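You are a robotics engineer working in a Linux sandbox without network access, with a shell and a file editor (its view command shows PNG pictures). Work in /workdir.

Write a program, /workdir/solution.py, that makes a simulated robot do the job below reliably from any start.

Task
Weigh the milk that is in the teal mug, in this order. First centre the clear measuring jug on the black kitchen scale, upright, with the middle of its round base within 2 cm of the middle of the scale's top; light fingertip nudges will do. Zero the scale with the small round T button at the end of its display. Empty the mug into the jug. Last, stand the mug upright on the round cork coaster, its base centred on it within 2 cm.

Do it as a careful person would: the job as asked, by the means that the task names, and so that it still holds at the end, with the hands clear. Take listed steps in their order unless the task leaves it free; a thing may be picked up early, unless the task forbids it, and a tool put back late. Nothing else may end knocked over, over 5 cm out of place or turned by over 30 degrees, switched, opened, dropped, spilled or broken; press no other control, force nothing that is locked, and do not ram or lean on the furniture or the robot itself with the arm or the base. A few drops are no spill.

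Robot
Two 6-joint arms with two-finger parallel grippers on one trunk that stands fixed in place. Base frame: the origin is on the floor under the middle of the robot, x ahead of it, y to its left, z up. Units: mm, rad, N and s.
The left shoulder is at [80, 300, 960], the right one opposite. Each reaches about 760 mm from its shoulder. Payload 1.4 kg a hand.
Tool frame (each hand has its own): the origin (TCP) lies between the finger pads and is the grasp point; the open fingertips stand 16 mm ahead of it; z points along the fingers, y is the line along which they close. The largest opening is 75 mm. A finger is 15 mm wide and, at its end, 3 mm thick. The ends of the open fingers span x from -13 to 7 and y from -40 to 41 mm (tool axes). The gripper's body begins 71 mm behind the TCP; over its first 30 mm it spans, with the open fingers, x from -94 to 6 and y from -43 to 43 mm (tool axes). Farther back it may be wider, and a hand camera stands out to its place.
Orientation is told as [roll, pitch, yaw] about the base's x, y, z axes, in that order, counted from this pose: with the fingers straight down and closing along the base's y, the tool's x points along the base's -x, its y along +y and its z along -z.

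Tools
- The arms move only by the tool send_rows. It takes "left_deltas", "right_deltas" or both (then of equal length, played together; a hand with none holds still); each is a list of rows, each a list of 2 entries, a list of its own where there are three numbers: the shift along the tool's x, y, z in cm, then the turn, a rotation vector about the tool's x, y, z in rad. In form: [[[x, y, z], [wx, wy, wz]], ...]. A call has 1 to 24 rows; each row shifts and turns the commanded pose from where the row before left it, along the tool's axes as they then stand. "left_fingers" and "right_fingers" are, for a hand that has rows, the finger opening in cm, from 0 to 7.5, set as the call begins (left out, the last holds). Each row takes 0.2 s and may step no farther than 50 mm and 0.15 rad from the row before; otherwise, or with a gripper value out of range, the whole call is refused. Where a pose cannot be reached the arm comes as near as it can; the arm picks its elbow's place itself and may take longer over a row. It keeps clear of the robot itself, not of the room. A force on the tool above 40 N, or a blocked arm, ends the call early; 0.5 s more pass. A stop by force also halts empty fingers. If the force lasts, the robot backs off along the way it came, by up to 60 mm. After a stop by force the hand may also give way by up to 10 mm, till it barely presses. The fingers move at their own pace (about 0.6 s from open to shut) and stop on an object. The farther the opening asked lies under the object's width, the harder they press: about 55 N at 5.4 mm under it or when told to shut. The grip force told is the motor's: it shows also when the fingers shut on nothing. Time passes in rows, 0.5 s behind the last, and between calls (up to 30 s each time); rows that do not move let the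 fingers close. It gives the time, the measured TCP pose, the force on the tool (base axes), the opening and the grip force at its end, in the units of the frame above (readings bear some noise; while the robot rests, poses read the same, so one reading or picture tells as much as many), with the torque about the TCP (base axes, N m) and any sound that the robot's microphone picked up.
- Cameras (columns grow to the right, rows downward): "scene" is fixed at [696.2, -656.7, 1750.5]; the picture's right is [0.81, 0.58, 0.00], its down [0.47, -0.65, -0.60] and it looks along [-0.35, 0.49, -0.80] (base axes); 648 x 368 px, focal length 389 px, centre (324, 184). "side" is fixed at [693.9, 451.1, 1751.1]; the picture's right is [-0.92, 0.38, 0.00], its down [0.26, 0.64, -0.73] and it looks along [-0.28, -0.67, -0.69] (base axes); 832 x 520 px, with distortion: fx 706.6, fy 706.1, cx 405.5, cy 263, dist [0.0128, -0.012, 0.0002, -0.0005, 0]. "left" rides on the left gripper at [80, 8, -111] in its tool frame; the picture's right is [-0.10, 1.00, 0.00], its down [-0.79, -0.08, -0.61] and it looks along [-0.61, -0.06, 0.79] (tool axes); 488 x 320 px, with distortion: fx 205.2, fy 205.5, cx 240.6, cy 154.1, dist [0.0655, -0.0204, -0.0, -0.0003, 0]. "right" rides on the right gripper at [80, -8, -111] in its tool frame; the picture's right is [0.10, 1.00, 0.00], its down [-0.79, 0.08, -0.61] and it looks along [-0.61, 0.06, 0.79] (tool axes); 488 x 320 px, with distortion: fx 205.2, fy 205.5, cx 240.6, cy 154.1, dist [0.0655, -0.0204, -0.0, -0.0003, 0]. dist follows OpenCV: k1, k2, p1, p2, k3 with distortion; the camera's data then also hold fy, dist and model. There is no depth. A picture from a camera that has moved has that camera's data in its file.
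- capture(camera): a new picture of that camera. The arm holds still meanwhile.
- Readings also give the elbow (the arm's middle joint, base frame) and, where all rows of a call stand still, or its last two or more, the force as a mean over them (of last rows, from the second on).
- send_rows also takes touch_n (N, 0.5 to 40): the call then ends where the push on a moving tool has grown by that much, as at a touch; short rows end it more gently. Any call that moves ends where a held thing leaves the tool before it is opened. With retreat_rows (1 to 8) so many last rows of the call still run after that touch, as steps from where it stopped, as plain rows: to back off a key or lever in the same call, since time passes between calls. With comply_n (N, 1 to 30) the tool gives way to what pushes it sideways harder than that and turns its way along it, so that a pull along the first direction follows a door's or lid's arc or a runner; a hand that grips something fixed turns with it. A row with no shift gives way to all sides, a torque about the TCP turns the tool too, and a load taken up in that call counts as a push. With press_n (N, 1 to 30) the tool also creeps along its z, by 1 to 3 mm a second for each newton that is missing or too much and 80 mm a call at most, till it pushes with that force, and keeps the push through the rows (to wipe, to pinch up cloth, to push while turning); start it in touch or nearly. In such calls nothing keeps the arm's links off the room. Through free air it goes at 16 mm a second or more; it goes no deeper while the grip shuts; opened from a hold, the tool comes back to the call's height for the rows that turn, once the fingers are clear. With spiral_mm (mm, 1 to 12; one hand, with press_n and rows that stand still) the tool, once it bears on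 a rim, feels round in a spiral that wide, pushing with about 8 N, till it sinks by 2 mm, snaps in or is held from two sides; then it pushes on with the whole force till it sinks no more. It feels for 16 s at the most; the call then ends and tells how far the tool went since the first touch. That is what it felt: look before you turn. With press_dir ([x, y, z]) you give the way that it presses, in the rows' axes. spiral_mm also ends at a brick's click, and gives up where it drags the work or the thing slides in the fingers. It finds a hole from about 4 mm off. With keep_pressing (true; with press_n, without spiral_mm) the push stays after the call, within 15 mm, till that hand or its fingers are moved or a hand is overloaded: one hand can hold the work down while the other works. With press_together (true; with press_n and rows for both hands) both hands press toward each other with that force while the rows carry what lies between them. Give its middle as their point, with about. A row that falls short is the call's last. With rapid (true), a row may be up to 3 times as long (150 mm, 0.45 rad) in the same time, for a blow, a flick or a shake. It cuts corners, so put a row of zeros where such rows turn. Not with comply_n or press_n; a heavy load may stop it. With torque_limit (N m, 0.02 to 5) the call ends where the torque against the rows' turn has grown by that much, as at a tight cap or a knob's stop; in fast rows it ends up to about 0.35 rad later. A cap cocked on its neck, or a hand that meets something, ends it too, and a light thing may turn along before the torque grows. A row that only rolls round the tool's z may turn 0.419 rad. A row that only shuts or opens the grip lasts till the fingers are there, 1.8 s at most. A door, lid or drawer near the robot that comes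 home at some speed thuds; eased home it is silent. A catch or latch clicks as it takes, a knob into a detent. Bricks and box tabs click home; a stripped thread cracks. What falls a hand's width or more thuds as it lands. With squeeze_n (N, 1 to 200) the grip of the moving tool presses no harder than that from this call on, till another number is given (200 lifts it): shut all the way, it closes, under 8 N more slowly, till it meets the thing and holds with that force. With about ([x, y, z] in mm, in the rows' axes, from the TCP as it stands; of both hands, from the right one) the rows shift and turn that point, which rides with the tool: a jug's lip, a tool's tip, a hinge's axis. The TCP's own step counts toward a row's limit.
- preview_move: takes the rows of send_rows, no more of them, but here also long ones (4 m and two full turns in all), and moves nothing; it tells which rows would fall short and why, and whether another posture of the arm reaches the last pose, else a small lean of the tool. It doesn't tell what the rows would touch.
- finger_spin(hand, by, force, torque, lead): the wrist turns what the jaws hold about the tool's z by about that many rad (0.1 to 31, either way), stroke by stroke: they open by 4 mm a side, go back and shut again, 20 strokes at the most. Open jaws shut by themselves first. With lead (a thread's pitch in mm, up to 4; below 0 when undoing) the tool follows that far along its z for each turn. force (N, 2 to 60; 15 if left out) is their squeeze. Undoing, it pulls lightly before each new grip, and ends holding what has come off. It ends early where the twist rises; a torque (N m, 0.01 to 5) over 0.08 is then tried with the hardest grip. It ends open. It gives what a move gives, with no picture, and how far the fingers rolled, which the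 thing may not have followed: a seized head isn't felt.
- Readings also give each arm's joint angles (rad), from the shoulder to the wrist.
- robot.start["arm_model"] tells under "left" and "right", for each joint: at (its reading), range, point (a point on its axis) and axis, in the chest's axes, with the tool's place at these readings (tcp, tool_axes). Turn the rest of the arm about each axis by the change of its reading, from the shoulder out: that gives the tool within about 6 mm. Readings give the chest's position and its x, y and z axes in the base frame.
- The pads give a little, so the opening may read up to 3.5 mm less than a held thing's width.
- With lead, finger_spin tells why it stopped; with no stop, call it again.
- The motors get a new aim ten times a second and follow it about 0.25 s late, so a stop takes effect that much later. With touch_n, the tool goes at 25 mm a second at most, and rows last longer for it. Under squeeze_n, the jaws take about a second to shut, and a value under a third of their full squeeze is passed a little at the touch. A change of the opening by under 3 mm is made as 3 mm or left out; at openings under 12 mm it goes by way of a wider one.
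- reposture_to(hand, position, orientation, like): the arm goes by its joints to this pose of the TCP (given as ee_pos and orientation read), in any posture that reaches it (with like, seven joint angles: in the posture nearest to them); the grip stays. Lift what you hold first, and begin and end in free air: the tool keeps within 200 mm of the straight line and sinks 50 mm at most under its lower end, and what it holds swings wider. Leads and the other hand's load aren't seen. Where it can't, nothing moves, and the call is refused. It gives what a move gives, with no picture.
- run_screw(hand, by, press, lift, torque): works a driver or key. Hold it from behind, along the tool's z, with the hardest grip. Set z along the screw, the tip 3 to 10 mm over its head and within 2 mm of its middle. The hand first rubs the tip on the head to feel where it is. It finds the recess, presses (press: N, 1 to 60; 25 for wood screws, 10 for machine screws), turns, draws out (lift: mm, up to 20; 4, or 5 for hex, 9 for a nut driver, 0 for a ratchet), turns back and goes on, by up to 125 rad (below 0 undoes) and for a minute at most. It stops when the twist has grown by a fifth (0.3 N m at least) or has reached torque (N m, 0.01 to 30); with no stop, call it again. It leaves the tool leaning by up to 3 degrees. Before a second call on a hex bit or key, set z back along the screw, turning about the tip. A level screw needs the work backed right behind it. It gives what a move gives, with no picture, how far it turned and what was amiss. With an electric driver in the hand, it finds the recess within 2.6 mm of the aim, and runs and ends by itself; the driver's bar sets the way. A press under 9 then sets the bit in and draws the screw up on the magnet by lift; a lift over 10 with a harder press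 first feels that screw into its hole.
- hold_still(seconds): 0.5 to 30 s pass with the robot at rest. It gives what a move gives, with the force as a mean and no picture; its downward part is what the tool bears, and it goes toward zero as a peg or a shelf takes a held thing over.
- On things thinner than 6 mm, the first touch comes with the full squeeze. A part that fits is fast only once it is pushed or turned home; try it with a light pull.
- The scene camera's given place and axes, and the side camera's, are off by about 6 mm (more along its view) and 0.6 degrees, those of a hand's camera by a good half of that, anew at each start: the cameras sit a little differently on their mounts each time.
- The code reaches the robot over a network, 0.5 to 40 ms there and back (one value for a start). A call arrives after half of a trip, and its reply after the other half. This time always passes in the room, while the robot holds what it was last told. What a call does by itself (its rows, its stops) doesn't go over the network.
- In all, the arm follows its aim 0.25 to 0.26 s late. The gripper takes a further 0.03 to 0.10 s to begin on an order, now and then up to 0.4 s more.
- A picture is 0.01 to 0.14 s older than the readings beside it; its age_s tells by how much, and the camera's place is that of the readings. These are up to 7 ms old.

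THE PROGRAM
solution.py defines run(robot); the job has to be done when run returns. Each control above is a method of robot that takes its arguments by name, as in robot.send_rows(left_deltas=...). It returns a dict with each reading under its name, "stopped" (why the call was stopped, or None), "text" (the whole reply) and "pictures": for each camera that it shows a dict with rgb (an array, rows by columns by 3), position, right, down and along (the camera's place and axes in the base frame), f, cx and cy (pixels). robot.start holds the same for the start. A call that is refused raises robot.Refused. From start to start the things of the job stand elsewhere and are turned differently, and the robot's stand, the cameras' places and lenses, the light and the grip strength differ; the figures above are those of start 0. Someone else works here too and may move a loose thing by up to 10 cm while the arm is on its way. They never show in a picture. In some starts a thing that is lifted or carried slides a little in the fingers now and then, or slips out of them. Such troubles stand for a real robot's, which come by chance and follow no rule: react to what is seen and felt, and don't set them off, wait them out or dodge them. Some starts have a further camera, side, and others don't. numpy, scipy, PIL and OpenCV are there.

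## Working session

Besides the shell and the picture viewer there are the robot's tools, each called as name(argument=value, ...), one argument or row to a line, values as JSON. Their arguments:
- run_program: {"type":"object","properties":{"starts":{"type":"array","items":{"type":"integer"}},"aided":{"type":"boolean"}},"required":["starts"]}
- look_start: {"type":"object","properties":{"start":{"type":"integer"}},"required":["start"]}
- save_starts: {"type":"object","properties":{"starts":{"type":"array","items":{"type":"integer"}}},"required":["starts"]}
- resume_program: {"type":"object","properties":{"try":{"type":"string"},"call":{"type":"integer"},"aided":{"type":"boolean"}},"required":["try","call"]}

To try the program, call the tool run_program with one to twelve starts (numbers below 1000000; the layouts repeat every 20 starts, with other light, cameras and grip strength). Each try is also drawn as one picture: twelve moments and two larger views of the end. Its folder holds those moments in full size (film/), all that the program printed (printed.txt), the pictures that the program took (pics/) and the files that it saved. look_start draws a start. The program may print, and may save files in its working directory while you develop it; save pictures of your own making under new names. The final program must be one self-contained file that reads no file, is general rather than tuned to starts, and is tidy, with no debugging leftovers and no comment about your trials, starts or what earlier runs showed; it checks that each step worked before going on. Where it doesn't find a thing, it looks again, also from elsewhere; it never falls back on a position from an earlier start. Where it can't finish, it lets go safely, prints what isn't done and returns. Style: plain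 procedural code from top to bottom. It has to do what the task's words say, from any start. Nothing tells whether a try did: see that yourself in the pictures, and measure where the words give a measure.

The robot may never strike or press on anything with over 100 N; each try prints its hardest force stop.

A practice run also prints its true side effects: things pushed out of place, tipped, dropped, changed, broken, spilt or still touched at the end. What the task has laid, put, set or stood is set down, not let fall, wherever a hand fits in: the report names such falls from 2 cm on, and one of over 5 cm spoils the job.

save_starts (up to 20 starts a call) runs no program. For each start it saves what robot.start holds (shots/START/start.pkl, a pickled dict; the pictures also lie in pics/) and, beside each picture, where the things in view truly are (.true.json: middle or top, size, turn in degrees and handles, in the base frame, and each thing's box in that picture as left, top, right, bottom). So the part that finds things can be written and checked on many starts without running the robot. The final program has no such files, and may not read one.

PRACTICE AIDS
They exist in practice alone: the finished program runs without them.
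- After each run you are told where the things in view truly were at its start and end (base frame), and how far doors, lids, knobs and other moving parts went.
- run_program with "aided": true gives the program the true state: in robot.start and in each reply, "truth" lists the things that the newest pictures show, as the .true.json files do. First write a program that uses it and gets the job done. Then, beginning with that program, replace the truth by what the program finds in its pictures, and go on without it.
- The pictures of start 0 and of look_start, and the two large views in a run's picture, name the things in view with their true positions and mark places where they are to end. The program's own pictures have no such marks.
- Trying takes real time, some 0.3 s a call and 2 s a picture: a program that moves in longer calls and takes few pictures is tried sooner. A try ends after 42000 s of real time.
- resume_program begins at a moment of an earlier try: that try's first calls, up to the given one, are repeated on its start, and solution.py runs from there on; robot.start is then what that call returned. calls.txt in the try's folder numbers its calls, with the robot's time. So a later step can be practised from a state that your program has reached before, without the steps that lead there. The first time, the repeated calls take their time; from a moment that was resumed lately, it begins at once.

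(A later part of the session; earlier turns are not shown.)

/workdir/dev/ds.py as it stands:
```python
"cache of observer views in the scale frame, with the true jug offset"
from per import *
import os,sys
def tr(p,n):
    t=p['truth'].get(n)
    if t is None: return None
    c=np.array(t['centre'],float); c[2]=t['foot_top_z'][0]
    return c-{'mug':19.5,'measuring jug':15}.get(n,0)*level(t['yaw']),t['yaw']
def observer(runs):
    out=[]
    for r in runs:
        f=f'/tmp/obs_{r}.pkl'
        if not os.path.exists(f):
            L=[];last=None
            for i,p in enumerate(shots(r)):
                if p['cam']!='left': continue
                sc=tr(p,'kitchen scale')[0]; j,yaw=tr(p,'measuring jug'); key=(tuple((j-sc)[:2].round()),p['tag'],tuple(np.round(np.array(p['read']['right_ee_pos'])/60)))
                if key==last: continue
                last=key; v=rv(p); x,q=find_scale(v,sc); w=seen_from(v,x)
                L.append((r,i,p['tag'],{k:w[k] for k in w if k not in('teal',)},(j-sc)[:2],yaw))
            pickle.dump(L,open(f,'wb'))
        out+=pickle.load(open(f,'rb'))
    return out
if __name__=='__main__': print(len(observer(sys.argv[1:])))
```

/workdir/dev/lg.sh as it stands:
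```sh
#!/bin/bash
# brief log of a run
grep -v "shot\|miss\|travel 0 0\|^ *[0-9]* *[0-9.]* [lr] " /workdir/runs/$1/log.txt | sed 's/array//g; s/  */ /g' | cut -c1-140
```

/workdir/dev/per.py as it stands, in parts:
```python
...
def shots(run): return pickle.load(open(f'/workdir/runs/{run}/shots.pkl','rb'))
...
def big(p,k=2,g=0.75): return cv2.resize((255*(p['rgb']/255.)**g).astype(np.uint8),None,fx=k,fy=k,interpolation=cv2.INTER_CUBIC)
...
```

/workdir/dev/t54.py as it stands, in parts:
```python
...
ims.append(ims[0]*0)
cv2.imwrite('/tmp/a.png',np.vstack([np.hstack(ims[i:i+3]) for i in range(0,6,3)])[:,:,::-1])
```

```bash
cd /workdir/dev; sed -n '/at handle/,$p' ../runs/017_start42/log.txt | sed 's/array//g; s/  */ /g' | cut -c1-135 | grep -v "see scale\|fixed\|shot\|handle side\|handle scene\|travel 0 0" | head -125
```

```text
 at handle (([ 574.3, -257.1, 920. ]), 171.0, 0)
 63 90.9 r [ 511.5 -243.8 997.8] e [0. 0. 0.] [0. 0. 0.] F [-3.6, -0.7, -0.4] g 10.0 52.8
 64 92.0 r [ 508.4 -244.8 1001.9] e [ -6.6 -1. -50.8] [ 0.3 4.9 -0.1] F [4.4, 2.2, -2.8] g 10.0 52.9
 hold [-1. -0.5 0. -4.5 1.6 1.3] 0.55 0.42 tcp [58.8 0.5 59.8] pitch 31.24 (([ 571.3, -256.1, 919. ]), 171.0, 2)
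 66 93.0 r [ 503.7 -244.5 1005.1] e [-11.3 -0.7 -47.6] [-0.5 6.9 0.4] F [1.9, 0.5, -5.1] g 10.0 53.4
 hold [-0.3 0.3 0. -0.5 0.3 0.8] 0.6 0.47 tcp [58.8 0.5 59.8] pitch 31.24 (([ 565.3, -257.1, 918. ]), 171.0, 5)
 68 93.8 r [ 500.2 -245. 1007.7] e [-14.8 -1.2 -45. ] [-1.2 8.5 0.4] F [-0.5, -1.2, -8.8] g 10.0 53.0
 hold [-0.1 -0.3 0. -0.8 0.3 0.9] 0.55 0.53 tcp [58.8 0.5 59.8] pitch 31.24 (([ 560.3, -258.1, 917. ]), 171.0, 6)
 miss [ 9.3 2.1 28.4] [ 9.1 -16.6 -1.7] sag [ 0. 0. 6. 0. -12. 0.]
 70 94.8 r [ 503.9 -243.9 1022.5] e [-18.3 -1.6 -59.8] [-2.4 11.1 1.1] F [-2.8, -1.6, -8.2] g 10.0 53.5
 hold [-1. -0.3 0. 2. -0.2 -1.9] 0.48 0.41 tcp [58.8 0.5 59.8] pitch 31.24 (([ 565.3, -256.1, 936. ]), 171.0, 4)
 72 95.6 r [ 507. -243.5 1031.2] e [-15.2 -1.2 -51.1] [-1.9 9.7 1. ] F [-4.5, -0.4, -8.8] g 10.3 52.8
 hold [ -1. 2.8 0. -0.8 -2.9 -14.4] 0.47 0.5 tcp [61.1 -2.5 61.3] pitch 16.85 (([ 557.3, -253.1, 922. ]), 171.0, 21)
 miss [2.5 0.6 4.9] [ 3.2 -3.8 -1.8] sag [ 0.2 0.3 20.4 9.1 -28.6 -1.7]
 lifted (([ 557.3, -253.1, 922. ]), 171.0, 21)
## pour call 73
 see jug [ 0.8 -3.2 18. ] 0.57 0.35 true (([ 1.6, -2.8]), 100.0, 0) digits 1
 pour 1.25 [21.5 60. 90. ]
 travel 0 40
 75 99.2 r [ 510.2 -243.5 1059.2] e [ 34.7 -43.5 -177.7] [-13.1 18.8 -67.4] F [-1.1, 0.8, -7.4] g 10.0 52.6
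 hold [ 0.4 -0. 0. -4.9 -0. 4.6] 0.53 0.53 tcp [60.3 -2.5 66.1] pitch 21.43 (([ 561.3, -253.1, 951. ]), 171.0, 20)
 77 100.2 r [ 507.4 -239.3 1080.5] e [ 31.9 -39.3 -156.4] [-12.8 18.7 -62.8] F [3.5, 0.5, -6.3] g 10.0 52.4
 hold [ 1.6 -0.5 -0. 1.2 -0. -0.6] 0.63 0.46 tcp [60.3 -2.5 66.1] pitch 21.43 (([ 558.5, -243.4, 972. ]), 176.0, 20)
 79 101.2 r [ 501.3 -234.3 1100.1] e [ 25.8 -34.3 -136.8] [-11.3 17.6 -54.2] F [1.2, 1.0, -5.8] g 10.0 53.1
 hold [ 3.1 -1.3 0. 3.7 -0.9 -3.4] 0.62 0.52 tcp [57.8 -1.3 62.4] pitch 18.05 (([ 552.4, -229.3, 991. ]), -175.0, 19)
 81 102.2 r [ 498.7 -228.9 1122.7] e [ 23.2 -28.9 -114.2] [ -9.3 16.6 -45.5] F [-0.8, -0.3, -7.8] g 10.0 53.2
 hold [-0.7 -0.9 -0. 1.9 3.1 -4.5] 0.67 0.6 tcp [59.1 -0. 60.9] pitch 13.56 (([ 548.8, -215. , 1015. ]), -165.0, 18)
 83 103.2 r [ 494.4 -224. 1146.6] e [ 18.9 -24. -90.3] [ -7.4 14.6 -36.7] F [-3.0, 1.1, -9.0] g 10.0 53.3
 hold [ 0.6 -1.1 0. 1.3 0.1 -1.6] 0.65 0.65 tcp [59.1 -0. 60.9] pitch 13.56 (([ 541.8, -201.1, 1042. ]), -156.0, 17)
 85 104.2 r [ 488.8 -218. 1176.3] e [ 13.3 -18. -60.6] [ -5.3 12.3 -28.2] F [-6.2, 2.1, -10.5] g 10.0 53.2
 hold [ 2.4 -0.6 0. -0.6 -0.6 1.1] 0.7 0.65 tcp [59.1 -0. 60.9] pitch 13.56 (([ 533.5, -187.7, 1078. ]), -148.0, 15)
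 87 105.2 r [ 485.5 -213.7 1202. ] e [ 10. -13.7 -34.9] [ -3.1 9.9 -19.6] F [-4.3, 3.1, -8.5] g 10.0 53.2
 hold [ 2.3 -1.8 0. -1.8 0.4 3.1] 0.5 0.67 tcp [56.5 1.8 62.6] pitch 16.7 (([ 526.9, -176.5, 1111. ]), -140.0, 13)
 89 106.3 r [ 482.2 -210. 1229.1] e [ 6.7 -10. -7.8] [ -1.7 7.9 -11.1] F [-1.0, 2.1, -4.4] g 10.0 53.1
 hold [ 1. 0.3 0. 2. 0.4 -2.2] 0.52 0.63 tcp [56.5 1.8 62.6] pitch 16.7 (([ 518.8, -166.3, 1145. ]), -131.0, 12)
 91 107.3 r [ 479. -203.6 1256.3] e [ 3.5 -3.6 19.4] [-0.2 5.2 -2.1] F [-4.8, 3.8, -9.2] g 10.0 52.8
 hold [ 2.9 1.5 0. -16.2 -0.3 11.8] 0.55 0.56 tcp [52.1 0.3 77.5] pitch 28.46 (([ 509.6, -155.6, 1179. ]), -123.0, 11)
 93 108.3 r [ 479.8 -203.9 1255.5] e [0. 0. 0.] [0. 0. 0.] F [-4.8, 1.5, -8.4] g 10.0 52.7
 hold [ 1.2 0.2 0. 8.4 -0.5 0.7] 0.6 0.65 tcp [50.6 -0.1 69. ] pitch 29.18 (([ 510.6, -155.6, 1178. ]), -123.0, 11)
 95 110.9 r [ 514.2 -255.9 1061.6] e [-13.8 -4.4 -34.8] [-1. 7.8 0.1] F [-1.1, 0.4, 0.7] g 10.0 52.9
 miss [ 1.7 0.9 -11.6] [-7.4 1.3 2. ] sag [ 0.2 0.3 20.4 9.1 -28.6 -1.7]
 96 111.7 r [ 514.4 -252.2 1048.3] e [-15.4 -2.2 -36.4] [-0.5 8.1 -0.1] F [0.3, -1.2, -1.6] g 10.0 52.9
 miss [ 1.5 -2.8 1.7] [-1.9 -1.2 0.4] sag [ 2.5 3.2 10. 1.7 -27.3 0.2]
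 97 112.6 r [ 512.9 -252.8 1027.5] e [-17. -2.8 -35.2] [-0.7 7.9 0.2] F [0.1, 0.0, -4.5] g 10.0 53.6
 miss [ 3.1 -2. 0.5] [-1. -0.5 -0.7] sag [ 2.5 3.2 10. 1.7 -27.3 0.2]
 over (([ 564.4, -250.3, 921. ]), -175.0, 19) (([ 478., -478., 920.]), -180.0, 0)
 98 115.3 r [ 518.8 -253.2 1017.2] e [2.7 2.2 9.2] [ 0.5 -2. 0.2] F [-4.9, 0.7, -0.9] g 10.0 53.0
 on (([ 572.4, -249.3, 917. ]), -175.0, 16)
 99 116.5 r [ 514.8 -254.8 1010.3] e [0. 0. 0.] [0. 0. 0.] F [-3.1, 0.3, 0.0] g 50.0 0.0
 100 118.2 r [ 436.6 -260.4 1046.1] e [ 0.3 -0.3 -6.9] [-0. 0.8 0.3] F [2.4, 0.0, -3.1] g 50.0 0.1
 left (([ 565. , -251.6, 920. ]), -167.0, 0)
 see jug [ 1.5 -4. 18. ] 0.54 0.34 true (([ 1.6, -2.8]), 100.0, 0) digits 1
## take mug call 101
 102 121.5 r [ 442.4 -264.2 1071.1] e [-0.9 0.6 -0.8] [ 0. -0.4 0. ] F [-6.0, 1.3, -5.0] g 75.1 0.1
 see mug [ 563.6 -251.3 0. 11.2 -1.8 -4. ] 0.75 -true [ 8. -3.9 19.6]
 handle 0 0.0 expected 184.42
 mug yaw 191.0 true (([ 565. , -251.6, 920. ]), -167.0, 0)
 105 122.9 r [ 448.2 -279.1 1018.8] e [ 0.7 0.8 -1.3] [ 0.1 0.6 -0.2] F [2.9, 1.5, 2.4] g 75.1 0.0
 see mug [ 559.1 -255.9 0. 16.5 -0.6 -2.1] 0.68 -true [-2.9 -5.1 20.5]
 handle 0 0.0 expected 191.0
 mug yaw 191.0 true (([ 565. , -251.6, 920. ]), -167.0, 0)
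 108 124.6 r [ 458.9 -275.4 1002.5] e [-0.2 -0.1 4.6] [ 0.3 -0.2 -0.1] F [0.7, -2.2, 1.6] g 50.0 0.0
 109 125.3 r [ 459. -275.3 997.6] e [-0.2 -0. 4.3] [ 0.2 -0.3 -0.1] F [-0.6, -1.5, 0.6] g 50.0 0.1
 110 126.5 r [ 498.4 -268. 993. ] e [-4.9 -0.8 -0.9] [0. 0.4 0.2] F [-5.7, -0.6, -0.8] g 50.0 0.1
 111 127.2 r [ 504.6 -267. 995.2] e [-3.6 -0.7 0.4] [-0.1 0.1 0.1] F [-3.9, -1.0, 0.0] g 50.0 0.0
 at handle (([ 565. , -251.6, 920. ]), -167.0, 0)
 112 128.5 r [ 504.3 -266.1 994.8] e [0. 0. 0.] [0. 0. 0.] F [-2.8, 0.6, -0.7] g 10.0 52.7
 113 129.5 r [ 501.9 -266.9 997.9] e [ -6.6 -0.7 -52.8] [-0.9 5.1 0.2] F [2.0, 0.2, -4.0] g 10.0 53.2
 hold [-1.8 1.9 -0. -2.1 -1.8 0.4] 0.53 0.4 tcp [57.9 0. 55.5] pitch 30.0 (([ 563.1, -256.3, 919. ]), -169.0, 2)
 115 130.5 r [ 495.2 -267.2 1002.1] e [-13.3 -1. -48.6] [-0.9 7.5 -0. ] F [0.9, -0.4, -8.2] g 10.0 53.1
 hold [-1.4 1.5 -0. -3.4 -1.5 1.4] 0.62 0.45 tcp [59.2 -1.5 58.7] pitch 31.44 (([ 554.2, -256.6, 918. ]), -170.0, 4)
 117 131.3 r [ 491.5 -267.5 1004.7] e [-17. -1.3 -46. ] [-0.9 8.6 0.1] F [2.0, -0.7, -6.0] g 10.0 53.7
 hold [-0.2 0. -0. 0.2 0. -0.4] 0.6 0.45 tcp [59.2 -1.5 58.7] pitch 31.44 (([ 550.2, -256.6, 919. ]), -170.0, 5)
 miss [11.8 0.3 29.2] [ -2.5 -18.1 -0.1] sag [ 0. 0. 6. 0. -12. 0.]
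 119 132.3 r [ 496.2 -266.6 1020.3] e [-21.7 -0.5 -60.8] [-0.6 11.8 -0. ] F [7.0, 0.6, -3.3] g 10.0 53.2
 hold [-2.1 -0.5 -0. 2. 2. -1.9] 0.68 0.5 tcp [59.2 -1.5 58.7] pitch 31.44 (([ 556.2, -255.6, 937. ]), -170.0, 4)
 121 133.1 r [ 500.6 -267.7 1027.6] e [-17.3 -1.6 -53.5] [-0.6 10.5 -0.2] F [1.2, 0.5, -5.3] g 10.0 52.8
 hold [-0.3 -0.2 -0. -0.2 0.3 -1.6] 0.6 0.52 tcp [59.2 -1.5 58.7] pitch 31.44 (([ 559.1, -255.3, 942. ]), -169.0, 5)
 miss [2.7 0.5 6.3] [-2.1 -6.3 0.9] sag [ 2.5 -0. 19.6 -2.5 -30.1 -0.1]
 lifted (([ 559.1, -255.3, 942. ]), -169.0, 5)
## pour call 122
 see jug [ 1.5 -3.2 18. ] 0.58 0.35 true (([ 1.6, -2.8]), 100.0, 0) digits 1
 pour 1.25 [ 9.8 60. 90. ]
 travel 60 0
 124 138.0 r [ 437.4 -260.6 1068.4] e [ -47.5 -66.6 -164.4] [ -1.3 6.8 -40. ] F [-0.4, 0.9, -5.2] g 9.7 53.0
 hold [ 0.9 -0.2 -0. -0.4 1. -1.5] 0.67 0.52 tcp [59.2 -1.5 58.7] pitch 31.44 (([ 493.4, -239.7, 985. ]), -161.0, 5)
 126 139.0 r [ 434.8 -253.2 1091.7] e [ -50.1 -59.2 -141.1] [ -0.9 6.6 -34.1] F [-4.9, 2.6, -9.9] g 9.7 53.7
 hold [ 0. -1.5 0. 0.6 2.5 -3.1] 0.62 0.53 tcp [59.4 0.1 58.3] pitch 28.31 (([ 488.7, -225.8, 1010. ]), -155.0, 6)
 128 140.0 r [ 432.8 -244.3 1117.5] e [ -52.1 -50.3 -115.3] [ -1. 6.1 -27.7] F [-3.2, 3.2, -7.9] g 9.7 53.0
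 hold [ 0.2 0.1 0. -0.5 -0.1 0.7] 0.62 0.53 tcp [59.4 0.1 58.3] pitch 28.31 (([ 482.5, -210.7, 1038. ]), -148.0, 6)
 130 141.0 r [ 430.8 -237.2 1140.4] e [-54.1 -43.2 -92.4] [ -0.7 6. -21.4] F [-3.1, 2.5, -7.9] g 9.7 52.6
 hold [ 0.7 1. -0. 0.3 -1.3 -0.1] 0.4 0.57 tcp [59.4 0.1 58.3] pitch 28.31 (([ 477.4, -199. , 1064. ]), -142.0, 6)
 132 142.0 r [ 428.3 -229.8 1165.1] e [-56.6 -35.8 -67.7] [ -0.8 5.5 -15.4] F [-4.3, 3.4, -9.5] g 9.7 52.8
 hold [ 1.3 0.9 -0. -0.8 -2.2 1.4] 0.67 0.61 tcp [59.4 0.1 58.3] pitch 28.31 (([ 470. , -186.5, 1091. ]), -136.0, 6)
 134 143.0 r [ 428.2 -221.9 1189.4] e [-56.7 -27.9 -43.4] [-1.4 5.2 -8.7] F [-5.1, 3.1, -11.1] g 9.7 52.3
 hold [ 1.5 -0. 0. -0.5 -0.6 1.1] 0.67 0.55 tcp [59.4 0.1 58.3] pitch 28.31 (([ 465.5, -175.1, 1117. ]), -130.0, 6)
 136 144.1 r [ 426.2 -214.8 1212.7] e [-58.7 -20.8 -20.1] [-1.8 4.8 -2.6] F [-4.3, 2.4, -10.4] g 9.7 53.2
 hold [ 1.5 -0.1 -0. -1.4 -1.2 2.1] 0.7 0.59 tcp [59.4 0.1 58.3] pitch 28.31 (([ 458.9, -165.8, 1142. ]), -124.0, 6)
 138 145.9 r [ 486.5 -199.6 1212. ] e [ 1.6 -5.6 -20.8] [-1.4 4.4 -1.8] F [1.8, -1.4, -2.5] g 9.7 52.7
 miss [-12.2 -5.5 -25.6] [-7.7 18.1 7.2] sag [ 2.5 -0. 19.6 -2.5 -30.1 -0.1]
 139 147.0 r [ 475.1 -206.6 1180.6] e [ 1.7 -7.8 -26.1] [-1.6 5.8 -1.9] F [9.0, -2.9, 4.8] g 9.7 52.9
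 miss [-0.8 1.5 5.8] [-4.3 -3.1 -0.5] sag [ -3. 0.6 9.8 -10.2 -12.1 7.1]
 hold [ 1.7 -0.3 0. -0.9 0.5 1.7] 0.68 0.61 tcp [59.4 0.1 58.3] pitch 28.31 (([ 504. , -158.3, 1101. ]), -121.0, 7)
 error [12.2 14. 20.6]
 error [-0.2 2.3 3.1]
 true lip [-31. -82.6 118.1] tilt 7 true-believed [ -0.6 -2.2 -11.1] jug true-believed [-10.4 -9.8 -19.7]
 144 152.1 r [ 532.2 -156.7 1164.7] e [ -3.2 -4.8 -43.5] [-1.6 8.8 -1.5] F [2.8, 0.2, -2.9] g 9.7 53.4
 miss [ 4.8 -0.9 22.7] [ -8. -13.4 -1.9] sag [ -3. 0.6 9.8 -10.2 -12.1 7.1]
 145 153.0 r [ 538.7 -157.7 1179.3] e [ 0.3 -4.6 -52.5] [-1.9 9.7 -1.4] F [2.7, -0.1, -2.9] g 9.7 52.8
 hold [-3.2 -1.2 0. -2.7 0.9 2.4] 0.55 0.55 tcp [59.4 0.1 58.3] pitch 28.31 (([ 573.8, -111.1, 1088. ]), -120.0, 24)
 miss [-1.7 0.1 8.1] [-1.2 -3.1 -0.6] sag [ -6.2 -0.8 20.6 -18.2 -25.4 5.2]
 147 153.9 r [ 537.1 -156.2 1187.5] e [ 0.8 -3.1 -52.6] [-2. 9.6 -1. ] F [8.7, -0.3, 1.0] g 9.7 52.9
 hold [-3.1 -0.3 0. 0.5 0. -1.4] 0.53 0.54 tcp [59.4 0.1 58.3] pitch 28.31 (([ 573.8, -111.1, 1097. ]), -120.0, 24)
 miss [-0.1 -1.4 -0.1] [ 0.4 0.1 -1. ] sag [ -9.5 -0.9 25.9 -19.5 -28.5 4.6]
 hold [-3.9 0.4 0. 0.7 0.5 -1.4] 0.53 0.56 tcp [59.4 0.1 58.3] pitch 28.31 (([ 573.8, -111.1, 1098. ]), -120.0, 24)
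 see jug [ 0.8 -3.2 18. ] 0.55 0.31 true (([ 1.6, -2.8]), 100.0, 0) digits 1
 error [-3.6 9.9 3.8]
 error [15.9 10.1 11.9]
 error [ 7.7 21.5 -6.5]
 error [10.7 5.7 6.6]
 true lip [ 21. -30.8 97.5] tilt 24 true-believed [ 1.5 -4.8 -19.1] jug true-believed [ -9.8 -10. -19.7]
 154 160.8 r [ 516.5 -137.9 1169.9] e [ -1.1 -3. -53.2] [-2.2 10.4 -0.6] F [5.3, 1.3, -1.3] g 9.7 53.0
 miss [ 4. -0.4 -0.1] [ 2.2 -4.3 -2.8] sag [ -9.5 -0.9 25.9 -19.5 -28.5 4.6]
 true lip [ 0.6 -12.3 60.4] tilt 40 true-believed [ 3.5 -5.1 -23.2] jug true-believed [ -9.8 -10. -19.7]
 155 166.2 r [ 481.5 -101. 1165.3] e [ 6.6 2. -34.9] [-2.5 7.1 0.2] F [-2.1, -2.3, -2.5] g 9.7 53.1
```

```bash
cd /workdir/dev; for r in 54 50 56 57 58; do echo == $r; ./lg.sh 017_start$r | grep "mismatch\|^##\|coaster\|true lip\|^ error.*\]$\|!!\|lost" | grep -v "^ see coaster.* 0\. 0\. \]" | cut -c1-110 | grep -v "^ error"; done
```

```text
== 54
 see coaster [ 497.5 -449.5 0.1 -0. 0. -0. ] 0.53 -true [-1.5 3.5 -0. ]
 see coaster [ 511.1 -452.6 -0.1 -0.1 0. -0. ] 0.54 -true [12.1 0.4 -0.2]
## slide jug call 8
 mismatch [ 8.1 -14.2 40.9]
## tare call 30
 mismatch [ 7.5 -18.5 42.3]
## tare call 41
 mismatch [ 6.6 -17.2 42.6]
 !! None [('heard', 'click')]
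## take mug call 52
## turn mug call 54
## take mug call 65
## pour call 88
 true lip [-41.4 -73.5 117.4] tilt 6 true-believed [ 2.5 1.5 -10.6] jug true-believed [-11.7 -8.6 -13.1]
 true lip [ 21.6 -41.2 96.3] tilt 31 true-believed [ 4.9 0. -15.3] jug true-believed [-13.2 -7.7 -13. ]
 true lip [ 9. -13.8 68.7] tilt 46 true-believed [ 5.4 2.1 -17.9] jug true-believed [-13.2 -7.7 -13. ]
 true lip [16.3 3.3 27. ] tilt 115 true-believed [ 16.1 4.9 -13.8] jug true-believed [-13.2 -7.7 -13. ]
## stand call 131
 see coaster [ 492.7 -453.7 -0. 6.7 0.3 -4.7] 0.46 -true [ 5. 0.1 10.2]
 coaster again [ 9. -7.5 -1. ] 0.5
 coaster under [-4.5 1.5 -1. ] 0.53 [-3.7 2.4 -7. ]
== 50
 see coaster [ 521.1 -308. -0. -0.1 0. -0. ] 0.46 -true [-1.9 9. -0.1]
 see coaster [ 523.5 -320.7 0. -0.1 -0. -0. ] 0.55 -true [ 0.6 -3.7 -0.1]
## slide jug call 10
 mismatch [10. 0.3 7. ]
## tare call 37
 mismatch [ 6.4 -2.5 8.6]
 !! None [('heard', 'click')]
## take mug call 48
## turn mug call 50
## take mug call 65
## turn mug call 67
## take mug call 79
## pour call 98
 true lip [-76. -55.2 115.5] tilt 1 true-believed [-2. 1.9 -0.5] jug true-believed [-6.6 -0.3 7. ]
 true lip [ -1.5 -30.3 94.6] tilt 31 true-believed [-2.2 5.3 -1.8] jug true-believed [-6.4 -0.5 6.8]
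 true lip [ 3.8 -15.2 69.5] tilt 45 true-believed [-0.4 2.8 -1. ] jug true-believed [-6.4 -0.5 6.8]
 true lip [-2.1 -0.4 38.7] tilt 112 true-believed [-4.4 3.1 3.8] jug true-believed [-6.4 -0.5 6.8]
## stand call 139
 see coaster [ 523. -316.1 0. -1.6 -1.4 0.6] 0.63 -true [-1.6 -2.5 -0.2]
 coaster again [-3. 0. -1.] 0.59
 coaster under [ 4.5 1.5 -1. ] 0.42 [ 5.5 2. -7. ]
== 56
 see coaster [ 530.9 -436.3 -0. 0. -0. -0. ] 0.46 -true [-7.1 -2.3 0. ]
 see coaster [ 536.5 -437.7 -0. 0.1 0. -0. ] 0.47 -true [-1.5 -3.7 0.1]
## slide jug call 8
 mismatch [-2. 22.4 4.5]
## tare call 30
 mismatch [-5. 22.9 2.5]
## take mug call 42
## turn mug call 44
## take mug call 56
## pour call 77
 true lip [-31.7 -72.7 108.1] tilt 6 true-believed [ 5. -0.5 -17.1] jug true-believed [ -1.4 -19.5 -12.3]
 true lip [ 15.1 -29.5 99.8] tilt 30 true-believed [ 6.2 -0.6 -19.1] jug true-believed [ -2.3 -18.6 -12.1]
 true lip [ 0.1 -13.2 67.6] tilt 47 true-believed [ 7.7 -2. -20.6] jug true-believed [ -2.3 -18.6 -12.1]
 true lip [ 3.9 8.4 18.5] tilt 112 true-believed [ 16.2 1.2 -19.7] jug true-believed [ -2.3 -18.6 -12.1]
## stand call 120
 see coaster [ 540.7 -431.8 0.1 0.7 0.3 -2.9] 0.5 -true [9.8 2.9 4.1]
 coaster again [ 4.5 -10.5 -1. ] 0.36
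 coaster under [-12. 6. -1.] 0.61 [-12.8 7. -7. ]
## take mug call 136
## stand call 158
 see coaster [ 542.3 -428.3 0. 5.6 1. -2.3] 0.62 -true [8.9 8.1 6.2]
 coaster again [ 16.5 -19.5 -1. ] 0.38
 see coaster [ 541.6 -427.2 -0. 5.7 0.8 -2. ] 0.62 -true [7.6 8.7 6.4]
 coaster again [ 13.5 -13.5 -1. ] 0.43
 coaster under [-6. 1.5 -1. ] 0.6 [-6.8 1. -7. ]
== 57
 see coaster [ 574. -484.6 -0.1 0. 0. -0. ] 0.5 -true [-6. 11.4 0. ]
## slide jug call 8
 mismatch [21.2 9.9 14.4]
## tare call 29
 mismatch [14.4 4.7 18.3]
 !! None [('heard', 'click')]
## take mug call 39
## turn mug call 41
## take mug call 52
## pour call 73
 true lip [-30.1 -84.7 114.5] tilt 4 true-believed [ 0.3 1.2 -3.1] jug true-believed [-7.2 -6. -3.6]
 true lip [ 10.5 -30.6 96.4] tilt 29 true-believed [ 0.1 3.2 -7.6] jug true-believed [-8.5 -5.5 -3.8]
 true lip [ 2.9 -14.5 67.4] tilt 44 true-believed [ 1.5 0.1 -11.4] jug true-believed [-8.5 -5.5 -3.8]
 true lip [ 3.5 1.8 21.9] tilt 111 true-believed [ 8.1 -1.1 -5.7] jug true-believed [-8.5 -5.5 -3.8]
## stand call 114
 see coaster [ 582.8 -492.3 0. 1.1 -2.3 -0.3] 0.59 -true [ 3.5 -1.7 6.9]
 coaster again [-4.5 -1.5 -1. ] 0.72
 coaster under [ 3. 1.5 -1. ] 0.53 [ 2.9 1.3 -7. ]
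== 58
 see coaster [ 471.7 -457.5 0.1 -0.4 0. -0. ] 0.32 -true [-5.2 -3.5 -0.4]
 see coaster [ 472.2 -447. -0. 0.1 -0. 0. ] 0.35 -true [-4.9 7. 0.1]
 see coaster [ 471.5 -456.7 -0. -0. -0. -0. ] 0.41 -true [-5.5 -2.7 -0. ]
 see coaster [ 472.2 -446.4 -0. 0.1 -0. -0. ] 0.52 -true [-4.8 7.6 0.1]
 see coaster [ 480.4 -455.9 -0. -6.3 -0.8 0.4] 0.43 -true [ 2.2 -4.3 -5.4]
## slide jug call 14
 mismatch [ 3.4 24.4 -24.7]
## slide jug call 26
 mismatch [ 3.1 24.7 -24.7]
## tare call 47
 mismatch [ 4. 24.2 -25.4]
 !! None [('heard', 'click')]
## take mug call 56
## turn mug call 58
## take mug call 69
## pour call 90
 true lip [-51.4 -77.4 118.5] tilt 2 true-believed [-3.3 -2.9 -1.3] jug true-believed [-6.3 -4.3 1.4]
 true lip [ 5. -32.2 92.4] tilt 30 true-believed [-3.2 -2.5 -1.9] jug true-believed [-7.1 -3.9 1.4]
 true lip [ 1. -7. 70.] tilt 46 true-believed [-4.4 -0.5 -4.4] jug true-believed [-7.1 -3.9 1.4]
 true lip [-1.9 7.5 31.2] tilt 114 true-believed [-4. -1.3 -1.1] jug true-believed [-7.1 -3.9 1.4]
## stand call 133
 see coaster [ 475.2 -452.3 -0. -2.2 -0.5 -0.9] 0.57 -true [ 0.5 0.6 -0. ]
 coaster again [ 4.5 -1.5 -1. ] 0.59
 coaster under [-1.5 -1.5 -1. ] 0.4 [ 6.7 -3.3 -7. ]
```

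```bash
cd /workdir/dev; sed -n '/^ *155 /,$p' ../runs/017_start42/log.txt | sed 's/array//g; s/  */ /g' | cut -c1-135 | grep -v "see scale\|fixed\|handle side\|handle scene\|travel 0 0" | head -32; grep -n "shot\|hold \[" ../runs/017_start42/log.txt | sed -n '/-14.4/,+18p' | cut -c1-70 | grep shot | tr '\n' ' '; sed -n '/## tare/,/## take/p' ../runs/017_start54/log.txt | sed 's/array//g; s/  */ /g' | cut -c1-120 | grep -v "shot\|travel 0 0"
```

```text
 155 166.2 r [ 481.5 -101. 1165.3] e [ 6.6 2. -34.9] [-2.5 7.1 0.2] F [-2.1, -2.3, -2.5] g 9.7 53.1
 shot 70 side
 true lip [6.9 9.6 5.1] tilt 107 true-believed [ 16.4 -1.2 -24.1] jug true-believed [ -9.8 -10. -19.7]
 158 174.3 r [ 463.6 -211.1 1195. ] e [ -1.1 -4.2 -15.4] [-1.7 3.2 -1.6] F [-0.8, -0.6, -3.8] g 9.7 53.0
 miss [ 0.8 -0.5 -15.6] [4.9 6.2 2.7] sag [ -5.7 -0.5 15.5 -11.7 -17.1 2.8]
 159 175.1 r [ 463.9 -211.9 1182.4] e [ -1.9 -4.6 -12.2] [-1.5 3.1 -1.4] F [2.3, 0.4, -0.3] g 9.7 52.7
 miss [ 0.5 0.3 -3. ] [-0. 1.1 -0.4] sag [ 0.5 -0.8 5.5 -6.8 -10.9 5.4]
 shot 71 left
## stand call 160
 shot 72 right
 hold [-0.6 0.8 -0. -0. -0.9 -7.9] 0.68 0.71 tcp [60.5 -0.8 58.6] pitch 20.39 (([ 489.8, -165.1, 1098. ]), -120.0, 11)
 162 180.9 r [ 426.3 -351.8 1066.5] e [ -8.7 1.9 -10.9] [0.6 3.1 0.5] F [-1.1, -0.9, -2.7] g 9.7 52.6
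 miss [ 1.3 3.6 -1.8] [ 9. 0.3 -7.5] sag [ 0.5 -0.8 5.5 -6.8 -10.9 5.4]
 shot 73 right
 see coaster [ 478.6 -479.1 -0. 5.3 -3.2 -4.1] 0.36 -true [10.3 -8.6 16.7]
 164 184.8 r [ 396.7 -442.7 1034.3] e [-11. 5.7 -26.2] [2.2 5.6 0.2] F [5.3, -1.6, -0.2] g 9.7 52.8
 miss [ 4.7 -3.3 11.6] [ 7.6 -10. -6.5] sag [ 0.5 -0.8 5.5 -6.8 -10.9 5.4]
 165 185.7 r [ 399.6 -446.3 1042.6] e [-11.8 5.5 -30. ] [2.5 6.3 0.4] F [2.0, 0.7, -4.5] g 9.7 53.1
 shot 74 right
 hold [ 4.6 -0.6 -0. 2.7 -0.4 -3. ] 0.53 0.57 tcp [60.5 -0.8 58.6] pitch 20.39 (([ 449.9, -460.6, 940. ]), 157.0, 19)
 miss [1.8 0.3 3.3] [ 0.3 -2.6 -0.4] sag [ 0.4 -0.9 8.9 0.9 -20.9 -1.1]
 shot 75 right
 hold [ 4.4 -0.8 -0. 2.8 -0.1 -3. ] 0.45 0.57 tcp [56.3 0.1 55.9] pitch 17.37 (([ 449.9, -460.6, 940. ]), 157.0, 19)
 coaster again [-3. -6. -1.] 0.39
 168 187.0 r [ 425.9 -463.6 1025.2] e [ -9.1 6. -26.3] [2.6 5.4 0.2] F [0.8, 0.4, -0.1] g 9.7 53.1
 miss [ 4.1 -2. -2.7] [-1.3 -0. 0.3] sag [ 0.4 -0.9 8.9 0.9 -20.9 -1.1]
 169 187.8 r [ 428.8 -465.6 1019.5] e [-10.3 5.9 -29.3] [3.1 5.5 0.2] F [-0.6, 0.1, -1.1] g 9.7 52.9
 miss [ 1.2 -0. 3. ] [-1.4 -1.3 -0. ] sag [ 4.5 -2.9 6.1 -0.5 -20.9 -0.7]
 over (([ 486.8, -483.9, 936. ]), 156.0, 4) (([ 478., -478., 920.]), -180.0, 0)
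 170 190.1 r [ 433.3 -466.8 1004.1] e [ 1.9 -0.1 1.5] [-0.5 -1.1 0.4] F [0.2, -0.2, -2.6] g 9.7 53.3
 on (([ 492.8, -485.9, 926. ]), 156.0, 1)
 171 191.2 r [ 430.7 -466.5 999.5] e [0. 0. 0.] [0. 0. 0.] F [0.3, 0.0, -2.6] g 49.7 0.1
145:   shot 30 left 151:   shot 31 right 154:   shot 32 right 157:   shot 33 right 160:   shot 34 right 163:   shot 35 right 166:   shot 36 right 169:   shot 37 right 172:   shot 38 right 175:   shot 39 right ## tare call 30
 see scale [505.8 -47.1 -1.2 4.3 2.2 -2. ] 0.87 -true [10.5 8.1 13.1]
 see scale [515. -37.3 0.4 -11.4 4.3 3.7] 0.9 -true [ 3. 26.6 -29.2]
 mismatch [ 7.5 -18.5 42.3]
 33 52.1 r [409.6 -98.3 990.1] e [-0.6 1.7 5.6] [ 0.3 -0.4 0.3] F [-2.3, -0.2, 0.4] g 0.0 40.4
 34 52.8 r [ 410.6 -100.1 983.1] e [-0.2 1.5 4.2] [ 0.2 -0.4 0.1] F [-0.9, -0.8, 1.4] g 0.0 39.8
 35 54.1 r [414.5 -96.2 962.9] e [ 6. 3.5 11.4] [ 1.1 -2. 0. ] F [1.0, 0.1, 2.5] g 0.0 40.1
 36 55.0 r [414.3 -94.9 962.1] e [10.7 6.1 18.6] [ 1.8 -3.5 0.1] F [0.9, -0.6, 4.3] g 0.0 40.8
 37 56.0 r [415.5 -93.6 961.8] e [18.3 9. 28.2] [ 3.1 -5.8 -0.2] F [0.3, -0.2, 5.7] g 0.0 39.7
 38 57.1 r [415.3 -90.1 961.1] e [27.2 14.8 41.1] [ 4.9 -8.7 -0.5] F [0.5, -0.4, 7.0] g 0.0 39.9
 39 58.8 r [409. -98.5 991.6] e [-1.2 1.5 -7.9] [-0.2 0.5 -0.1] F [1.7, 1.0, -1.8] g 0.0 39.7
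 40 60.0 r [ 340.8 -129.6 1062.2] e [-0.5 -1. -1.8] [ 0. -0.3 -0.3] F [-2.6, -3.0, -4.2] g 74.8 0.0
 see scale [514.9 -37. 0.4 -11.5 4.2 3.6] 0.91 -true [ 3.1 26.7 -29.1]
 heard 3
## tare call 41
 see scale [505.9 -45.8 -0.6 4.6 2.2 -1.8] 0.88 -true [10.1 9.3 13.2]
 see scale [515.5 -36.9 0.4 -11.9 4.1 3.7] 0.9 -true [ 3.5 26.5 -29.5]
 mismatch [ 6.6 -17.2 42.6]
 44 67.3 r [405.6 -99. 990.7] e [3. 0.7 6.1] [ 0.7 -0.5 0.4] F [-1.8, -0.5, 3.1] g 0.0 45.8
 45 68.0 r [ 401. -101.1 981. ] e [ 1.5 -0.8 2.5] [ 0.1 -0.2 0.4] F [0.4, 0.3, 1.7] g 0.0 44.9
 46 68.8 r [ 401.4 -100.5 981.5] e [ 0.3 -1.6 -0.5] [-0.3 -0.1 0.1] F [-1.4, -1.4, -0.8] g 0.0 46.0
 47 70.3 r [406.5 -96.2 964.7] e [ 5.7 3.3 13.2] [ 1.2 -2.2 -0.2] F [-2.1, -0.6, 2.9] g 0.0 45.2
 !! None [('heard', 'click')]
 48 71.2 r [407.3 -95.1 963.2] e [11.4 5.6 19.7] [ 2.1 -4. -0. ] F [3.2, 1.5, 5.4] g 0.0 45.3
 49 72.6 r [ 402.5 -100.4 991.6] e [-0.1 -0.7 -8. ] [-0.3 0.5 -0.1] F [0.3, -0.1, -3.7] g 0.0 45.4
 50 73.7 r [ 341.6 -129.1 1063.3] e [ 0.7 -1.7 -0.7] [ 0.3 -0.5 -0.1] F [-4.4, -1.0, -3.1] g 74.4 0.0
 see scale [514.9 -37. 0.4 -11.4 4.2 3.7] 0.91 -true [ 3.1 26.8 -29. ]
 heard click 1
 see scale [514.9 -36.4 0.4 -11.4 4.2 3.7] 0.92 -true [ 2.9 27.3 -29. ]
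 see jug [ 2.5 -3.2 18. ] 0.5 0.38 true (([ 0.6, -1.9]), 112.0, 0) digits 1
## take mug call 52
```

```bash
cd /workdir/dev; sed -n '/^ *171 /,$p' ../runs/017_start42/log.txt | sed 's/array//g; s/  */ /g' | cut -c1-135 | grep -v "see scale\|fixed\|handle side\|handle scene\|travel 0 0\|miss" | head -52
```

```text
 171 191.2 r [ 430.7 -466.5 999.5] e [0. 0. 0.] [0. 0. 0.] F [0.3, 0.0, -2.6] g 49.7 0.1
 172 193.0 r [ 358.2 -433.9 1042.4] e [-0.6 -0.6 -5.2] [0.1 0.4 0.3] F [-0.3, 0.1, -2.6] g 49.7 0.0
 left (([ 491.8, -484.9, 927. ]), 156.0, 0)
 173 194.3 r [ 367.4 -438.4 1066.1] e [-1.5 1.5 -1.3] [-0.2 -0.2 0.2] F [-3.6, 2.3, -4.9] g 74.8 0.0
 shot 76 right
 see mug [ 486.9 -489.6 0. 18.6 -3.9 -2.4] 0.82 -true [ 0.2 -13. 20.5]
 coaster under [-15. 7.5 -1. ] 0.56 [-13.8 6.9 -7. ]
## take mug call 174
 shot 77 right
 see mug [ 487.2 -489.8 0. 18.6 -3.8 -2.5] 0.83 -true [ 0.7 -13.1 20.6]
 handle 0 0.0 expected 155.59
 shot 78 side
 mug yaw 155.0 true (([ 491.8, -484.9, 927. ]), 156.0, 0)
 177 196.1 r [ 377.1 -442.7 1027.6] e [ 0.5 1.3 -0.4] [0.3 0.6 0.6] F [1.8, -1.7, 2.6] g 74.8 0.0
 shot 79 right
 see mug [ 482.8 -490.1 0. 20.3 -2.9 -4.2] 0.77 -true [-3. -9.3 23.8]
 handle 0 0.0 expected 155.0
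 shot 80 side
 mug yaw 155.0 true (([ 491.8, -484.9, 927. ]), 156.0, 0)
 180 197.4 r [ 391.7 -447.7 1007.1] e [-0.1 0.1 2.2] [ 0.2 -0.2 0.4] F [2.1, -0.6, 2.8] g 49.7 0.0
 181 198.7 r [ 428.8 -464.9 997.1] e [-3.7 2.3 -3.8] [0.6 0.6 0.2] F [-3.1, 2.8, -0.8] g 49.7 0.1
 182 199.5 r [ 431.8 -466.8 1000.2] e [-4.3 2.6 -4.6] [ 0.5 0.7 -0. ] F [-4.6, 2.9, -2.3] g 49.7 0.0
 at handle (([ 491.8, -484.9, 927. ]), 156.0, 0)
 183 200.8 r [ 432.8 -467.7 1000.8] e [0. 0. 0.] [0. 0. 0.] F [-1.4, 1.4, 0.0] g 9.5 52.9
 184 201.7 r [ 430.3 -466.3 1004. ] e [ -6.5 2.9 -54. ] [ 2. 5. -0.1] F [0.1, 0.9, -6.4] g 9.5 52.9
 shot 81 right
 hold [-0.3 0.1 0. -5.1 -0.8 -0.8] 0.5 0.51 tcp [58.1 -0.2 60.6] pitch 29.21 (([ 488.7, -486.2, 926. ]), 155.0, 2)
 186 202.7 r [ 424.9 -463.6 1011.5] e [-11.9 5.6 -46.5] [3. 6.9 0.2] F [4.4, -1.8, -3.2] g 9.5 53.3
 shot 82 right
 hold [-0.1 0.2 0. 5.8 -0.1 -0.9] 0.38 0.48 tcp [58.3 -0.3 54.9] pitch 28.34 (([ 482.8, -481.9, 930. ]), 156.0, 4)
 188 203.6 r [ 426. -463.7 1021.7] e [-10.8 5.5 -36.3] [2.8 6.4 0.2] F [-0.4, 0.5, -7.0] g 9.5 52.9
 shot 83 right
 hold [ 1.6 -1.3 0. -1.7 1.5 0.6] 0.57 0.47 tcp [58.3 -0.3 54.9] pitch 28.34 (([ 483.8, -481.9, 940. ]), 156.0, 4)
 190 204.6 r [ 430.7 -465.2 1039.4] e [-11.3 6.9 -38.4] [3.2 7. 0.4] F [2.7, -2.0, -4.0] g 9.5 52.6
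 shot 84 right
 hold [-0. -0.5 0. -1.7 1.2 0.2] 0.5 0.4 tcp [58.3 -0.3 54.9] pitch 28.34 (([ 488.8, -484.9, 962. ]), 156.0, 2)
 lifted (([ 488.8, -484.9, 962. ]), 156.0, 2)
## stand call 191
 shot 85 right
 hold [-0.3 -0.2 0. -2.8 0. 1.3] 0.53 0.47 tcp [58.3 -0.3 54.9] pitch 28.34 (([ 488.8, -484.9, 962. ]), 156.0, 2)
 !! stopped in row 5 (right hand): the held thing left the tool; the commanded pose is now the measured one []
 193 206.8 r [ 445.7 -420. 1092.6] e [ -8.7 -62.6 -19.9] [ -5.8 -12.6 -0.4] F [0.5, 0.0, 1.0] g 0.0 40.5
 194 207.7 r [ 445.7 -420. 1092.5] e [0. 0. 0.] [0. 0. 0.] F [-0.3, 0.9, 1.0] g 0.0 40.8
 195 208.9 r [ 445.6 -420.3 1092.5] e [0. 0. 0.] [0. 0. 0.] F [-0.8, 0.0, -0.2] g 40.0 0.0
 196 210.0 r [ 444.2 -420.3 1131.6] e [-0.4 -0.5 -6.6] [0.5 0.8 0.1] F [1.1, -1.2, -1.7] g 40.0 0.0
 197 211.2 r [ 354.3 -380.5 1140.8] e [ 0.9 -1.7 2.6] [-0.2 -0.4 0.2] F [2.4, -2.5, 4.0] g 40.0 0.0
## take mug call 197
 198 212.3 r [ 377.8 -402.5 1050.3] e [-2.6 2. -0.4] [-0.1 -0.5 0. ] F [-2.8, 2.3, -3.5] g 75.1 0.0
 shot 86 right
 see mug [ 448. -313.6 -0. 21.2 -5.9 0.2] 0.25 -true [-6.4 -5.9 46.4]
 shot 87 side
 see mug [ 420.4 -334.1 -0. 0.1 -0. -0. ] 0.18 -true [-33.6 -14.6 34.1]
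```

```bash
cd /workdir/dev; cat > t60.py <<'E'
from ds import *
S=shots('017_start42'); ims=[]
for i in (28,29,31,33,36,39):
    p=S[i]; im=big(p,2)[60:600,280:680].copy(); cv2.putText(im,str(i),(5,20),0,.7,(0,255,0),2); ims.append(im)
cv2.imwrite('/tmp/a.png',np.hstack(ims)[:,:,::-1])
E
python t60.py
```

```text
(no output)
```

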